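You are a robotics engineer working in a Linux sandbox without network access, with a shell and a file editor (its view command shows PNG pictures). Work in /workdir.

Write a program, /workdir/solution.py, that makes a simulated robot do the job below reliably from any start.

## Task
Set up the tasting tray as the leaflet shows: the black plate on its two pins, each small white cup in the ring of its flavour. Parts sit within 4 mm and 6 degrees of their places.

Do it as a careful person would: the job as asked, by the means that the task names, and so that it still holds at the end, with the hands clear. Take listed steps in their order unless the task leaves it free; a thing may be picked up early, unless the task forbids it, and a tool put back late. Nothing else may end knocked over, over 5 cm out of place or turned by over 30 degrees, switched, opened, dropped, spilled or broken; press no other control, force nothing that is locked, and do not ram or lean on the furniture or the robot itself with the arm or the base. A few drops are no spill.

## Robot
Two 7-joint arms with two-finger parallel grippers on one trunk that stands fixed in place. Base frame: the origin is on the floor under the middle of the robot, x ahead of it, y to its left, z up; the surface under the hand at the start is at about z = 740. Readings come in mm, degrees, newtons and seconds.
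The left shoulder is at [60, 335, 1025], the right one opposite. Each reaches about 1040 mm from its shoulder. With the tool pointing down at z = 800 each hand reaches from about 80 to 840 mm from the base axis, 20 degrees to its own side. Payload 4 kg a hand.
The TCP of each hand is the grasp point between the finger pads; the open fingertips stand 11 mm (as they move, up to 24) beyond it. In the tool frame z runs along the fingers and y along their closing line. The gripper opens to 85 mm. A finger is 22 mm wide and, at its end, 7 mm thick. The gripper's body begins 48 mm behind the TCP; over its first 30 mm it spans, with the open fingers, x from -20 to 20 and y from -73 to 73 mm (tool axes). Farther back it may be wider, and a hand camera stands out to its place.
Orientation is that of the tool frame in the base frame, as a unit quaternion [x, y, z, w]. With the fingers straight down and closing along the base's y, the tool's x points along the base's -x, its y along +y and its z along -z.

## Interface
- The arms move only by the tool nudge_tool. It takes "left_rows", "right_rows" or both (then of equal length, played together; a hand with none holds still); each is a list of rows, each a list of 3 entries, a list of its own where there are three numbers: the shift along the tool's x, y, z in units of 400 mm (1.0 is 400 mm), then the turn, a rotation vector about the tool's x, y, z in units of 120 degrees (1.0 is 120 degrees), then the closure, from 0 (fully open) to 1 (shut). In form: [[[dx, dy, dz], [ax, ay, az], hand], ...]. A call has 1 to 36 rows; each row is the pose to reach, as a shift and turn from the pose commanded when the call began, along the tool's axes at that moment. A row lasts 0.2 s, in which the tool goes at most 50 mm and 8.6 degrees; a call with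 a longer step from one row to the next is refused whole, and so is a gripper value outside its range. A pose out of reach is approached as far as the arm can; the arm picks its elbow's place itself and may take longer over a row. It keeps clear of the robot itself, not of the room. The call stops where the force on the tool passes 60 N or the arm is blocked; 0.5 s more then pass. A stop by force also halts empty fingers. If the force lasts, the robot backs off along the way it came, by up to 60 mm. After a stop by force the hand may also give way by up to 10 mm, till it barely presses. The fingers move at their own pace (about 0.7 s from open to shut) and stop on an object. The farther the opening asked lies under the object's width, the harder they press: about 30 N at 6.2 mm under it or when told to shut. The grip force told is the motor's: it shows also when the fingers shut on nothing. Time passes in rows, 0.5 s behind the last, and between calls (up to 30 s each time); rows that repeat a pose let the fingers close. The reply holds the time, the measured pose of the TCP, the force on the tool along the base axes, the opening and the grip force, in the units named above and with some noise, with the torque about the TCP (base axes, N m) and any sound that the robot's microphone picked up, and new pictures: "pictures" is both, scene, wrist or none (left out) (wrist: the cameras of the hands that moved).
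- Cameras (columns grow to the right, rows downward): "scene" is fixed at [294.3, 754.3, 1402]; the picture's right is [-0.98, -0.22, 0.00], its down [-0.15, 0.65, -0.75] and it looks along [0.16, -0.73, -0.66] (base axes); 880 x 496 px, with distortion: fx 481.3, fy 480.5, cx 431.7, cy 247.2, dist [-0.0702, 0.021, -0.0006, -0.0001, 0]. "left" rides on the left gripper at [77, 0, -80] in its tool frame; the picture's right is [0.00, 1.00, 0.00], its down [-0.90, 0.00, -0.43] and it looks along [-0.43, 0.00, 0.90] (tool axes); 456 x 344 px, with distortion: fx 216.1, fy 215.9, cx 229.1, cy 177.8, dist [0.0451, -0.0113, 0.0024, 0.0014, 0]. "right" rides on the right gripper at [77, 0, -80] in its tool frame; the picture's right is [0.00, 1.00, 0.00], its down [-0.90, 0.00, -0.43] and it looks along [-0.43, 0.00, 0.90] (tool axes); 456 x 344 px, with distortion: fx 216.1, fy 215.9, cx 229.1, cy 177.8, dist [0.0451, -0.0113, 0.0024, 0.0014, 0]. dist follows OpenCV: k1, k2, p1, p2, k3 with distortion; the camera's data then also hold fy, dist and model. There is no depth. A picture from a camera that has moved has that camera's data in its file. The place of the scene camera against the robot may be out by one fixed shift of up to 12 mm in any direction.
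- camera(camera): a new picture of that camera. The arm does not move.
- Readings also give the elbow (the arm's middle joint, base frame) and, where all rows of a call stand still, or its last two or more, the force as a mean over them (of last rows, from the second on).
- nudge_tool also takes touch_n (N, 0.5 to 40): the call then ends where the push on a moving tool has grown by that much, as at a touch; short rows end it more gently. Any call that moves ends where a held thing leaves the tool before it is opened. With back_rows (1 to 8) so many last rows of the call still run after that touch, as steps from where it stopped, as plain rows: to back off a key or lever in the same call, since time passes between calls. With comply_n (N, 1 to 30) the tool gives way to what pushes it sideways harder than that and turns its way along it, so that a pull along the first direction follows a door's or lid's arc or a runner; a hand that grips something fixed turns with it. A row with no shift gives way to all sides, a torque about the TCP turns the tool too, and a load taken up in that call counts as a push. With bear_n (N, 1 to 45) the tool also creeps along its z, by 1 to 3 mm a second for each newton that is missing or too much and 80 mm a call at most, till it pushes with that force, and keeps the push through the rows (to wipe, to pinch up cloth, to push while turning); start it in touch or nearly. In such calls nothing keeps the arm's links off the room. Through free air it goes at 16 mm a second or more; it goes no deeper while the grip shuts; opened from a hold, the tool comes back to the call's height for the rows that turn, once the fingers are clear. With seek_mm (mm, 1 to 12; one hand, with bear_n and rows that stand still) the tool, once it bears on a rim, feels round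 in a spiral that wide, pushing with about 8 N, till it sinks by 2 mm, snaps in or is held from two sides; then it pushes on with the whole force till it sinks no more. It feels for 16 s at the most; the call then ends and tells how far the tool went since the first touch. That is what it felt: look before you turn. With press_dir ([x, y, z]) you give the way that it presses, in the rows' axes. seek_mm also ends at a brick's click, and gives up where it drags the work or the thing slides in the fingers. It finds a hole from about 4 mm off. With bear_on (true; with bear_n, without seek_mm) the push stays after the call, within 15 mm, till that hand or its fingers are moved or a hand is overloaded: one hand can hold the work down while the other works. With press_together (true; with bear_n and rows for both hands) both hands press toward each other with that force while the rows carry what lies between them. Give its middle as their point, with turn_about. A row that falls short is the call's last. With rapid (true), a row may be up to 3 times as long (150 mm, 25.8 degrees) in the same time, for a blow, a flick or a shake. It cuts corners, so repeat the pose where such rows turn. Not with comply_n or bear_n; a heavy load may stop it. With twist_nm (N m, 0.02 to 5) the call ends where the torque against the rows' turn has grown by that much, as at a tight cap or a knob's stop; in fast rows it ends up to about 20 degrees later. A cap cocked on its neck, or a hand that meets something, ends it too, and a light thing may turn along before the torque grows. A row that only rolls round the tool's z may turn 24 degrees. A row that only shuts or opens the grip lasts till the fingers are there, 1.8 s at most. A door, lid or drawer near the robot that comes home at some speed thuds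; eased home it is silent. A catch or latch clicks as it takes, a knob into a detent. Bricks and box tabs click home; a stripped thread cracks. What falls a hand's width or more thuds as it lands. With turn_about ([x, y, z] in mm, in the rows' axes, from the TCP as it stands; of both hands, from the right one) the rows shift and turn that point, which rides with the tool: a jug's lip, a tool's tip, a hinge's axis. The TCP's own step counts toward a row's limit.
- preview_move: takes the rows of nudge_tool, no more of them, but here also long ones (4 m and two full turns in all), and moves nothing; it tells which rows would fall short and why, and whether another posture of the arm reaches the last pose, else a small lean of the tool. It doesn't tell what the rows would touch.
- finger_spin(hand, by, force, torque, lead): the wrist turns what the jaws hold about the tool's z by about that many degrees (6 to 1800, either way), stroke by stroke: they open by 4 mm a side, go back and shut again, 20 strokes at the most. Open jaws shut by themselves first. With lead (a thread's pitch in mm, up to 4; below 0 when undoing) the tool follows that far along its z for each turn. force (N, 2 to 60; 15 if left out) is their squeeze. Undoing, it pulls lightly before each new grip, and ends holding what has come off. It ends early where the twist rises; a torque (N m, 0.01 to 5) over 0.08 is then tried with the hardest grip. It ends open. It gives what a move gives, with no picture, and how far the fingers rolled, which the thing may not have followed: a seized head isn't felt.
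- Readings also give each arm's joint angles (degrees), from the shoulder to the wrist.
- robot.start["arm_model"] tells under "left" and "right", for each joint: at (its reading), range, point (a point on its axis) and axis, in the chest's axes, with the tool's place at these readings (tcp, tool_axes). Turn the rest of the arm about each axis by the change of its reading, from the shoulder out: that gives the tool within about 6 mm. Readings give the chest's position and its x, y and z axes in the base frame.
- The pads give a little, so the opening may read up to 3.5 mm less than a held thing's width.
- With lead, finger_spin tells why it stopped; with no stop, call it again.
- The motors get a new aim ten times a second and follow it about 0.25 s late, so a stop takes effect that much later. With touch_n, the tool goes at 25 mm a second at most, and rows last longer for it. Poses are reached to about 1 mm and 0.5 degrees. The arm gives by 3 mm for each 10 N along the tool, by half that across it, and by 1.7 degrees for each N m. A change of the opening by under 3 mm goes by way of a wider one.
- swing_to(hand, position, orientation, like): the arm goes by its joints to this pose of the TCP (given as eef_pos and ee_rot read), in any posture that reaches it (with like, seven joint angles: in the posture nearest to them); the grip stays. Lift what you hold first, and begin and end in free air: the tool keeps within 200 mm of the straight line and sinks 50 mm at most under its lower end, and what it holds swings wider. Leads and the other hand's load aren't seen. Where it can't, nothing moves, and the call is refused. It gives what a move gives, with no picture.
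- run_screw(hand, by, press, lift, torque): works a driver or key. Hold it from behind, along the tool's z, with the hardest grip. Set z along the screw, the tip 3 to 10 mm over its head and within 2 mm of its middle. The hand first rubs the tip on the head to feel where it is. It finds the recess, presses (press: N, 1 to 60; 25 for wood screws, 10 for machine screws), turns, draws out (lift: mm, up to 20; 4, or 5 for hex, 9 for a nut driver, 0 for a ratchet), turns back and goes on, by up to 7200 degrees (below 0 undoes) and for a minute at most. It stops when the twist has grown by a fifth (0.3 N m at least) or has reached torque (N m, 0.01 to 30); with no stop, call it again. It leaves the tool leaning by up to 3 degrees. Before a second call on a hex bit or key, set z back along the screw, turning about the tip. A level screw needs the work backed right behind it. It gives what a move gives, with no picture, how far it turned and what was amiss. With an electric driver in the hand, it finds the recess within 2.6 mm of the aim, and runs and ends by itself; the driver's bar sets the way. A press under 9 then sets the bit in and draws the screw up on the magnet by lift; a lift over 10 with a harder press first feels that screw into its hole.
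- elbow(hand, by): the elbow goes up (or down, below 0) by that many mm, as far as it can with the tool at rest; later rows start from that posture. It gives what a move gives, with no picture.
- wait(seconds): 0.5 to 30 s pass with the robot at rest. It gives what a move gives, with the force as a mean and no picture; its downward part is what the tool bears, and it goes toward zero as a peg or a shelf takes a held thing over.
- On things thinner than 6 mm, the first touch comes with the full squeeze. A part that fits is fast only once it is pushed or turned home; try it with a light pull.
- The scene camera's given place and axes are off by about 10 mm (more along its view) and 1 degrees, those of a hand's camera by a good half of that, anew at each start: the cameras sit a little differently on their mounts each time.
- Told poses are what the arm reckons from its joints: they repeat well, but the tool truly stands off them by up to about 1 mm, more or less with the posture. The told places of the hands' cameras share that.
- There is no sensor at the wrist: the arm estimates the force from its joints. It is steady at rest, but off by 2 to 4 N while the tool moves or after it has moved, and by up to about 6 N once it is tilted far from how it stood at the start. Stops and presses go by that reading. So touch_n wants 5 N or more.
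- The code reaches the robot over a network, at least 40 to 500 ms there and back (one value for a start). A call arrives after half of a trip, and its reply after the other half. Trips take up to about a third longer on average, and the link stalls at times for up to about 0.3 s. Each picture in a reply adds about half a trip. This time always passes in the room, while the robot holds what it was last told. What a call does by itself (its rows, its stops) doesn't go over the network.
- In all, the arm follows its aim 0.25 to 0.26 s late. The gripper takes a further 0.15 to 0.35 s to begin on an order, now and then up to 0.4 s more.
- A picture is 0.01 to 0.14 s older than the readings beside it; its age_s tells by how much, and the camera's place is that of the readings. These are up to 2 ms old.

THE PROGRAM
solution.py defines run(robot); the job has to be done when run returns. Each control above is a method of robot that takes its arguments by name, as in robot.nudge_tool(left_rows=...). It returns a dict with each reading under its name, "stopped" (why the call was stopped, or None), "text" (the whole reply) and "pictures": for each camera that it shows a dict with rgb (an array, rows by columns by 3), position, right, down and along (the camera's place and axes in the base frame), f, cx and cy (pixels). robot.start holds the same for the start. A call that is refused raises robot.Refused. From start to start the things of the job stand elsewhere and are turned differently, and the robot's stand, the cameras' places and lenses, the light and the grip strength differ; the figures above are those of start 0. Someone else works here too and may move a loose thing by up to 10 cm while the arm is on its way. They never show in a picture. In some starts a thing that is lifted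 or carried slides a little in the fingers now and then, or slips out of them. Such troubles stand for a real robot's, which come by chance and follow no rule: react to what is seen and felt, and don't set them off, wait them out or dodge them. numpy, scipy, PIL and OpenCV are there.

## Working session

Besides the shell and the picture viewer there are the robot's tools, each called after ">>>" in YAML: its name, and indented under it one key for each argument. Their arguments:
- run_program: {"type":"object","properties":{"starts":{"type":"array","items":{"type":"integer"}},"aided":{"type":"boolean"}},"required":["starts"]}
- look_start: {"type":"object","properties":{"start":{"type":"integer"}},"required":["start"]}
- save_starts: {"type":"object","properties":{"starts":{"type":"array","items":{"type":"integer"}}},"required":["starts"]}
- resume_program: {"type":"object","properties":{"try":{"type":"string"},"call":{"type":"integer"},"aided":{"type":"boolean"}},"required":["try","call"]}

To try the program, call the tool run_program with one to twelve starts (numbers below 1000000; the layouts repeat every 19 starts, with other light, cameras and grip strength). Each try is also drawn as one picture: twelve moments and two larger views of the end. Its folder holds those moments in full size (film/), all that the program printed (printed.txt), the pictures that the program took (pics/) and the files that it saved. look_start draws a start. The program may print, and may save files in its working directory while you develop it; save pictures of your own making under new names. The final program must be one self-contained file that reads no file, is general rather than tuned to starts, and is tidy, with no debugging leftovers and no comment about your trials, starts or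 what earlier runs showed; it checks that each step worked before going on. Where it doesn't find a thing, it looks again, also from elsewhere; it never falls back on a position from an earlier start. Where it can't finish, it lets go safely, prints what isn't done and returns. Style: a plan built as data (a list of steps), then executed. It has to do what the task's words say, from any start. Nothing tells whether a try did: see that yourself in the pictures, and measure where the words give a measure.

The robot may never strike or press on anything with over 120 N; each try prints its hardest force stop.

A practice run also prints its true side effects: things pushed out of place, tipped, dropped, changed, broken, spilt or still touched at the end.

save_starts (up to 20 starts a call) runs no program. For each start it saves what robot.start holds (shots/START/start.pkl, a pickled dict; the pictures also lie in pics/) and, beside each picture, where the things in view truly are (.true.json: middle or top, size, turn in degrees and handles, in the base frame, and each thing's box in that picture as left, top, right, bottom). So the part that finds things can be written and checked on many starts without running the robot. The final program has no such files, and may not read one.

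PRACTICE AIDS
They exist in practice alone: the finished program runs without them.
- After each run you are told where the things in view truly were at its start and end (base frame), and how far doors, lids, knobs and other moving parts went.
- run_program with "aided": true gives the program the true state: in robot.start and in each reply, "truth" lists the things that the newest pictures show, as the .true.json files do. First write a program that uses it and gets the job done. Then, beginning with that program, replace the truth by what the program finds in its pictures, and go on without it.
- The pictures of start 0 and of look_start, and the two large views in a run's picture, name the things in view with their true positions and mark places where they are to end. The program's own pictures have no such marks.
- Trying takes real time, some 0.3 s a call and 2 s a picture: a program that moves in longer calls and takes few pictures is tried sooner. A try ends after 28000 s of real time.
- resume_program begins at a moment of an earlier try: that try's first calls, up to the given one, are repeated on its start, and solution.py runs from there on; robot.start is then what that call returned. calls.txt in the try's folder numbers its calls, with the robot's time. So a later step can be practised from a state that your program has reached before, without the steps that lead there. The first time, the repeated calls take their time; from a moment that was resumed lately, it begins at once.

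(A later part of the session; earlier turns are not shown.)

>>> run_program:
  starts: [0,15,12,1]
  aided: true

```text
start 0: the program ran to its end; ended at 230 s after 119 calls; force stops 0; side effects: none; picture: runs/004_start0/film.png
truly, at the start (base frame, mm): wooden tasting board middle [419.0, 30.0, 767.0], turned -14.0 degrees; black ring plate middle [525.0, 356.0, 761.0], turned 97.0 degrees; small white chocolate cup middle [524.0, -156.0, 779.0], turned -102.0 degrees; small white strawberry cup middle [355.0, -205.0, 780.0], turned 114.0 degrees; small white green tea cup middle [631.0, -157.0, 781.0], turned 115.0 degrees; small white mango cup middle [658.0, 27.0, 782.0], turned 74.0 degrees; leaflet middle [824.0, 44.0, 873.0], turned -89.0 degrees
truly, at the end (base frame, mm): wooden tasting board middle [419.0, 30.0, 767.0], turned -14.0 degrees; black ring plate middle [419.0, 30.0, 801.0], turned -15.0 degrees; small white chocolate cup middle [384.0, 92.0, 795.0], turned -69.0 degrees; small white strawberry cup middle [481.0, 67.0, 796.0], turned 133.0 degrees; small white green tea cup middle [358.0, -5.0, 797.0], turned 146.0 degrees; small white mango cup middle [455.0, -32.0, 798.0], turned 58.0 degrees; black draw lever middle [554.0, -810.0, 812.0], turned -90.0 degrees
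lt': 0, 'foot_top_z': [757.0, 839.0]} [357.76275643  -5.35533906 808.        ]
grip 70 None [-0.3, -0.5, 0.8] 69.7 0.0 195.7
None right [357.8  -5.4 910. ] 228 -15 err [ 0.  -0.1  0.2] None [] [15.9, 24.0, -41.7, 113.8, 29.9, 36.2, -27.8] [-0.6, -1.4, -0.8] 69.7 0.1 197.6
None right [ 470. -450. 1080.] 180 -12 err [ 1.8 -0.6 -2.1] None [] [-44.1, 10.2, -29.4, 92.1, 1.6, 67.7, 15.4] [-0.8, -1.4, -0.8] 69.7 0.0 201.4
cuphover left [658.  27. 900.] 153 -15 err [-0.5 -0.2  0.1] None [] [15.2, 48.0, -24.6, 66.6, 23.5, 54.7, -14.1] [0.6, -0.4, 0.2] 85.3 0.0 205.4
None left [658.  27. 860.] 153 -15 err [ 0.5 -0.1 -0.5] None [] [15.0, 50.6, -23.7, 69.2, 23.9, 49.5, -14.7] [-1.0, 0.7, -0.1] 76.5 0.0 207.6
cupdown left [658.  27. 790.] 153 -15 err [0.  0.4 0.6] None [] [16.0, 55.6, -21.8, 72.7, 27.5, 41.3, -17.5] [0.4, -1.1, 0.6] 76.5 0.0 209.5
grip 53 None [-0.3, -1.6, 0.0] 53.7 3.2 211.9
   MOVED small white mango cup [658.0, 27.0, 782.0] [658.0, 27.0, 901.0] 74.0 74.0 0
cupheld left [658.  27. 910.] 153 -15 err [ 0.  -0.2 -0.3] None [] [15.0, 47.6, -25.0, 65.5, 22.8, 56.1, -13.5] [0.0, 1.1, -1.5] 53.7 3.8 214.0
   MOVED small white mango cup [658.0, 27.0, 900.0] [455.0, -32.0, 900.0] 74.0 58.0 0
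None left [454.4 -31.2 910. ] 137 -15 err [ 0.4 -0.5 -0.4] None [] [22.1, 32.4, -30.5, 96.6, 25.2, 42.0, -20.5] [0.8, -0.4, -2.1] 53.7 3.5 217.4
   MOVED small white mango cup [455.0, -32.0, 900.0] [455.0, -31.0, 838.0] 58.0 58.0 0
cupover left [454.4 -31.2 848. ] 137 -15 err [-0.1  0.5 -0.5] None [] [25.8, 37.1, -25.1, 101.4, 29.9, 32.1, -25.2] [-1.4, -0.2, -0.4] 53.7 3.5 219.1
   MOVED small white mango cup [455.0, -31.0, 838.0] [455.0, -31.0, 798.0] 58.0 58.0 0
cupin left [454.4 -31.2 802. ] 137 -15 err [ 0.  -0.2  5.6] stopped in row 11 (left hand): the force on the tool changed by as much as was asked; the commanded pose now lies on the row's line, as far along as the tool got [] [28.4, 40.7, -21.1, 103.1, 32.4, 26.2, -27.8] [1.7, 0.5, -0.3] 53.7 3.8 222.9
{'name': 'small white mango cup', 'centre': [455.0, -32.0, 798.0], 'size': [57.0, 57.0, 84.0], 'yaw': 58.0, 'tilt': 0, 'foot_top_z': [756.0, 840.0]} [454.35533906 -31.23724357 808.        ]
grip 70 None [1.6, 0.0, -1.2] 70.4 0.1 225.3
None left [454.4 -31.2 910. ] 137 -15 err [0.4 0.1 0.3] None [] [22.9, 31.9, -29.2, 97.0, 24.6, 41.4, -20.1] [-0.9, 0.5, -0.1] 70.4 0.1 227.2
end left [361.2  79.1 940.6] 140 -20 err [-0.4  0.9 -0.5] None [] [6.4, 10.0, -36.7, 124.0, 12.7, 28.5, -11.2] [0.0, -1.0, 0.6] 70.4 0.1 229.2

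start 15: the program ran to its end; ended at 175 s after 119 calls; force stops 0; side effects: none; picture: runs/004_start15/film.png
truly, at the start (base frame, mm): wooden tasting board middle [453.0, 70.0, 767.0], turned -175.0 degrees; black ring plate middle [553.0, 385.0, 761.0], turned -85.0 degrees; small white chocolate cup middle [646.0, -100.0, 779.0], turned -163.0 degrees; small white strawberry cup middle [515.0, -137.0, 780.0], turned 77.0 degrees; small white green tea cup middle [640.0, 96.0, 781.0], turned 162.0 degrees; small white mango cup middle [680.0, 185.0, 782.0], turned -86.0 degrees; spoon carton middle [870.0, -310.0, 770.0], turned -96.0 degrees
truly, at the end (base frame, mm): wooden tasting board middle [453.0, 70.0, 767.0], turned -175.0 degrees; black ring plate middle [454.0, 70.0, 801.0], turned -175.0 degrees; small white chocolate cup middle [508.0, 25.0, 795.0], turned -148.0 degrees; small white strawberry cup middle [409.0, 15.0, 796.0], turned 104.0 degrees; small white green tea cup middle [500.0, 124.0, 797.0], turned 160.0 degrees; small white mango cup middle [400.0, 116.0, 798.0], turned -105.0 degrees
.5] [-0.4, 0.0, 2.5] 54.4 2.0 152.6
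{'name': 'small white green tea cup', 'centre': [500.0, 124.0, 798.0], 'size': [57.0, 57.0, 82.0], 'yaw': 160.0, 'tilt': 0, 'foot_top_z': [757.0, 839.0]} [499.45194777 124.16752204 808.        ]
grip 70 None [0.7, 0.3, 0.3] 70.0 0.1 154.1
None left [499.5 124.2 910. ] 154 -15 err [-0.2 -0.1 -0.2] None [] [8.8, 25.0, -21.9, 106.6, 16.5, 35.9, -14.4] [1.8, 0.1, 0.4] 70.0 0.0 155.7
cuphover left [680. 185. 900.] 166 -15 err [ 0.9 -0.4  0. ] None [] [4.0, 42.5, -16.5, 75.3, 14.9, 49.1, -9.3] [1.9, 0.7, 1.4] 85.2 0.1 157.5
None left [680. 185. 860.] 166 -15 err [-0.6 -0.2  0.3] None [] [5.0, 45.1, -15.0, 78.0, 15.9, 44.0, -11.0] [0.8, -1.1, 0.0] 77.2 0.0 159.2
cupdown left [680. 185. 790.] 166 -15 err [ 0.4  0.1 -0.1] None [] [5.1, 50.9, -14.2, 81.3, 18.7, 34.9, -13.0] [0.7, 0.5, -0.6] 77.2 0.1 160.8
grip 53 None [0.5, -0.3, 0.0] 54.4 2.2 162.3
   MOVED small white mango cup [680.0, 185.0, 782.0] [680.0, 185.0, 902.0] -86.0 -86.0 0
cupheld left [680. 185. 910.] 166 -15 err [ 0.2 -0.2  0. ] None [] [3.7, 41.9, -17.2, 74.6, 15.1, 50.4, -9.6] [0.9, 0.1, -0.5] 54.4 2.0 164.1
   MOVED small white mango cup [680.0, 185.0, 902.0] [399.0, 115.0, 901.0] -86.0 -105.0 0
None left [399.8 115.5 910. ] 147 -15 err [-0.5 -1.1 -0.6] None [] [11.8, 15.9, -24.8, 121.0, 14.5, 30.0, -14.0] [0.6, 1.9, 1.0] 54.4 2.2 167.0
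   MOVED small white mango cup [399.0, 115.0, 901.0] [400.0, 116.0, 840.0] -105.0 -105.0 0
cupover left [399.8 115.5 848. ] 147 -15 err [0.2 0.2 0.2] None [] [18.1, 23.3, -17.4, 125.9, 22.3, 18.0, -20.5] [1.0, 0.2, -1.9] 54.4 2.8 168.4
   MOVED small white mango cup [400.0, 116.0, 840.0] [400.0, 116.0, 799.0] -105.0 -105.0 0
cupin left [399.8 115.5 802. ] 147 -15 err [ 0.4 -0.3  5.1] stopped in row 11 (left hand): the force on the tool changed by as much as was asked; the commanded pose now lies on the row's line, as far along as the tool got [] [26.3, 28.7, -7.9, 128.4, 26.6, 9.1, -25.7] [1.1, -0.2, 3.9] 54.4 2.4 171.2
{'name': 'small white mango cup', 'centre': [400.0, 116.0, 799.0], 'size': [57.0, 57.0, 84.0], 'yaw': -105.0, 'tilt': 0, 'foot_top_z': [757.0, 841.0]} [399.83247796 115.45194777 808.        ]
grip 70 None [1.1, -1.2, 1.7] 70.3 0.1 172.7
None left [399.8 115.5 910. ] 147 -15 err [-0.2 -0.2 -0.3] None [] [12.3, 15.8, -24.3, 120.9, 14.7, 30.4, -14.0] [-0.7, 0.4, 0.9] 70.3 0.1 174.2
end left [390.1 112.4 940.6] 146 -20 err [0.1 0.2 0.7] None [] [7.7, 9.3, -28.0, 123.6, 9.1, 28.3, -8.0] [2.0, 0.7, -0.3] 70.3 0.1 175.2

start 12: the program ran to its end; ended at 211 s after 121 calls; force stops 0; side effects: none; picture: runs/004_start12/film.png
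truly, at the start (base frame, mm): wooden tasting board middle [570.0, 222.0, 767.0], turned 85.0 degrees; black ring plate middle [594.0, 614.0, 761.0], turned 3.0 degrees; small white chocolate cup middle [525.0, -22.0, 779.0], turned 86.0 degrees; small white strawberry cup middle [376.0, 64.0, 780.0], turned -1.0 degrees; small white green tea cup middle [552.0, 61.0, 781.0], turned 159.0 degrees; small white mango cup middle [365.0, 318.0, 782.0], turned -50.0 degrees; leaflet middle [855.0, 190.0, 873.0], turned -89.0 degrees
truly, at the end (base frame, mm): wooden tasting board middle [570.0, 222.0, 767.0], turned 85.0 degrees; black ring plate middle [571.0, 222.0, 801.0], turned 85.0 degrees; small white chocolate cup middle [517.0, 176.0, 795.0], turned 105.0 degrees; small white strawberry cup middle [416.0, 122.0, 780.0], turned 12.0 degrees; small white green tea cup middle [617.0, 168.0, 797.0], turned 172.0 degrees; small white mango cup middle [400.0, 310.0, 782.0], turned -49.0 degrees; black draw lever middle [554.0, -660.0, 812.0], turned -90.0 degrees; leaflet middle [855.0, 190.0, 873.0], turned -89.0 degrees; steel draw valve middle [490.0, -660.0, 770.0], turned -90.0 degrees; cream draw lever middle [554.0, -720.0, 812.0], turned -90.0 degrees; steel draw valve middle [490.0, -720.0, 770.0], turned -90.0 degrees; green drying board middle [490.0, -720.0, 750.0], turned -90.0 degrees; brown draw lever middle [554.0, -780.0, 812.0], turned -90.0 degrees
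d by as much as was asked; the commanded pose now lies on the row's line, as far along as the tool got [] [4.8, 44.3, -18.3, 93.8, 25.8, 30.6, -20.6] [0.1, 0.0, 0.9] 53.6 3.7 181.4
{'name': 'small white green tea cup', 'centre': [617.0, 168.0, 798.0], 'size': [57.0, 57.0, 82.0], 'yaw': 172.0, 'tilt': 0, 'foot_top_z': [756.0, 839.0]} [616.45194777 167.83247796 808.        ]
grip 70 None [1.4, -0.6, -0.2] 70.4 0.0 183.2
None left [616.5 167.8 910. ] 163 -15 err [-0.1 -0.3 -0.2] None [] [1.9, 35.9, -23.3, 87.9, 20.5, 44.9, -15.6] [-0.3, -1.8, -1.6] 70.4 0.1 184.9
cuphover left [365. 318. 900.] 177 -15 err [-0.3  0.2 -0.4] None [] [-22.3, 5.1, -25.1, 136.9, 4.4, 23.4, -3.0] [0.2, -1.9, -0.7] 85.2 0.1 187.4
None left [365. 318. 860.] 177 -15 err [ 0.2 -0.2 -0.5] None [] [-14.5, 12.2, -18.3, 141.0, 16.0, 12.9, -15.0] [2.2, -0.9, 1.2] 76.5 0.1 188.8
cupdown left [365. 318. 790.] 177 -15 err [0.4 0.4 0. ] None [] [-45.9, 57.6, -77.2, 145.1, 97.3, 57.8, -98.8] [2.3, -1.4, -0.9] 76.5 0.0 194.1
grip 53 None [1.4, 1.1, 2.1] 50.8 21.1 195.9
cupheld left [365. 318. 910.] 177 -15 err [   0.3    0.3 -107.3] stopped in row 2 (left hand): the held thing left the tool; the commanded pose is now the measured one [] [-47.1, 55.2, -79.3, 144.5, 93.7, 56.8, -96.5] [1.4, 0.3, 0.9] 53.6 0.1 197.0
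   MOVED small white mango cup [365.0, 319.0, 782.0] [400.0, 310.0, 782.0] -48.0 -49.0 0
None left [625.2 267.5 910. ] 173 -15 err [-0.6  0.  -0.2] None [] [-32.0, 59.2, -80.7, 89.4, 70.0, 71.9, -48.4] [0.1, 0.0, -2.2] 53.2 0.1 200.4
cupover left [625.2 267.5 848. ] 173 -15 err [0.4 0.8 0.2] None [] [-31.2, 63.8, -76.2, 93.1, 75.8, 66.7, -52.6] [0.3, -0.8, -0.3] 53.6 0.1 201.9
cupin left [625.2 267.5 802. ] 173 -15 err [ 0.3 -0.4  5.3] stopped in row 11 (left hand): the force on the tool changed by as much as was asked; the commanded pose now lies on the row's line, as far along as the tool got [] [-30.2, 66.8, -72.8, 94.8, 80.0, 63.4, -55.6] [0.1, 0.2, 0.0] 53.6 0.2 205.1
{'name': 'small white mango cup', 'centre': [400.0, 310.0, 782.0], 'size': [57.0, 57.0, 84.0], 'yaw': -49.0, 'tilt': 0, 'foot_top_z': [740.0, 824.0]} [625.16752204 267.45194777 808.        ]
grip 70 None [-0.3, 0.2, -0.7] 70.4 0.0 207.1
None left [625.2 267.5 910. ] 173 -15 err [0.2 0.  0.2] None [] [-31.8, 59.1, -80.4, 89.2, 69.9, 71.9, -48.4] [1.1, -0.6, -1.3] 70.4 0.1 208.8
end left [495.9 238.4 940.6] 168 -20 err [-1.1  1.1 -1.2] None [] [-42.0, 48.2, -91.5, 115.5, 69.6, 64.0, -62.5] [1.4, 0.4, -0.2] 70.4 0.0 210.5

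start 1: the program ran to its end; ended at 214 s after 120 calls; force stops 0; side effects: taste strawberry broken; taste green tea broken; picture: runs/004_start1/film.png
truly, at the start (base frame, mm): wooden tasting board middle [684.0, 129.0, 767.0], turned -115.0 degrees; black ring plate middle [610.0, 473.0, 761.0], turned -8.0 degrees; small white chocolate cup middle [481.0, 116.0, 779.0], turned -93.0 degrees; small white strawberry cup middle [724.0, -246.0, 780.0], turned -29.0 degrees; small white green tea cup middle [623.0, -296.0, 781.0], turned -169.0 degrees; small white mango cup middle [788.0, -119.0, 782.0], turned -151.0 degrees
truly, at the end (base frame, mm): wooden tasting board middle [684.0, 129.0, 767.0], turned -115.0 degrees; black ring plate middle [684.0, 129.0, 801.0], turned -115.0 degrees; small white chocolate cup middle [503.0, 198.0, 779.0], turned -96.0 degrees; small white strawberry cup middle [724.0, -246.0, 780.0], turned -29.0 degrees; small white green tea cup middle [623.0, -297.0, 781.0], turned -167.0 degrees; small white mango cup middle [619.0, 105.0, 798.0], turned -130.0 degrees; leaflet middle [965.0, 134.0, 873.0], turned -89.0 degrees
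2.3] 53.3 0.4 185.8
{'name': 'small white green tea cup', 'centre': [623.0, -297.0, 781.0], 'size': [57.0, 57.0, 82.0], 'yaw': -167.0, 'tilt': 0, 'foot_top_z': [740.0, 822.0]} [659.81552374 195.44630244 808.        ]
grip 70 None [-2.4, 2.1, 1.1] 69.9 0.1 187.9
None right [659.8 195.4 910. ] 221 -25 err [ 0.2  0.4 -0.8] None [] [38.7, 58.6, -7.6, 41.7, 7.8, 55.0, -3.0] [1.1, 3.5, 0.5] 69.9 0.2 189.7
cuphover right [ 788. -119.  900.] 197 -15 err [ 1.2 -0.2  1.2] None [] [14.9, 60.1, -3.9, 36.5, 3.5, 68.0, -0.4] [-1.0, -0.1, -0.8] 85.3 0.1 192.4
None right [ 788. -119.  860.] 197 -15 err [-1.   0.2  0.5] None [] [15.0, 61.9, -3.6, 40.0, 3.6, 63.4, -1.0] [-0.7, 2.4, -0.5] 77.2 0.3 194.1
cupdown right [ 788. -119.  790.] 197 -15 err [ 1.   0.  -0.3] None [] [14.9, 66.1, -3.4, 43.9, 3.7, 55.3, -1.1] [-1.3, 1.4, 0.2] 77.2 0.1 195.8
grip 53 None [-1.0, 3.1, 1.4] 53.6 4.4 198.1
   MOVED small white mango cup [788.0, -120.0, 782.0] [787.0, -119.0, 901.0] -151.0 -152.0 0
cupheld right [ 788. -119.  910.] 197 -15 err [-0.6  0.6 -1.2] None [] [15.2, 60.0, -3.5, 35.2, 3.3, 69.8, -0.8] [-2.2, 2.5, -1.5] 53.6 3.6 200.1
   MOVED small white mango cup [787.0, -119.0, 901.0] [617.0, 104.0, 902.0] -152.0 -130.0 0
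None right [617.6 104.8 910. ] 218 -15 err [ 0.  -0.2  0.6] None [] [34.7, 50.7, -7.4, 55.0, 6.7, 59.6, -2.9] [0.4, 2.7, -0.3] 53.6 3.4 203.4
   MOVED small white mango cup [617.0, 104.0, 902.0] [617.0, 103.0, 839.0] -130.0 -130.0 0
cupover right [617.6 104.8 848. ] 218 -15 err [ 0.1 -0.7 -0.1] None [] [34.6, 54.1, -7.1, 60.0, 7.0, 51.3, -3.4] [0.4, 0.9, -1.7] 53.6 3.8 204.9
   MOVED small white mango cup [617.0, 104.0, 840.0] [618.0, 105.0, 799.0] -130.0 -130.0 1
cupin right [617.6 104.8 802. ] 218 -15 err [1.1 0.1 5.5] stopped in row 11 (right hand): the force on the tool changed by as much as was asked; the commanded pose now lies on the row's line, as far along as the tool got [] [34.9, 56.8, -6.5, 62.2, 7.5, 46.0, -3.9] [-0.9, 1.7, 0.8] 53.6 4.2 208.5
{'name': 'small white mango cup', 'centre': [618.0, 105.0, 799.0], 'size': [57.0, 57.0, 84.0], 'yaw': -130.0, 'tilt': 1, 'foot_top_z': [757.0, 841.0]} [617.55369756 104.81552374 808.        ]
grip 70 None [-0.7, 2.2, 0.6] 69.9 0.1 210.8
None right [617.6 104.8 910. ] 218 -15 err [-0.2 -0.  -0.5] None [] [34.8, 50.8, -7.3, 54.9, 6.5, 59.6, -2.9] [0.1, 2.8, -0.2] 69.9 0.0 212.5
end right [623.1  83.7 940.6] 217 -20 err [0.4 0.3 0.4] None [] [32.9, 44.5, -7.1, 63.3, 6.7, 52.4, -3.5] [-0.9, 3.0, -0.2] 69.9 0.0 213.7
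```

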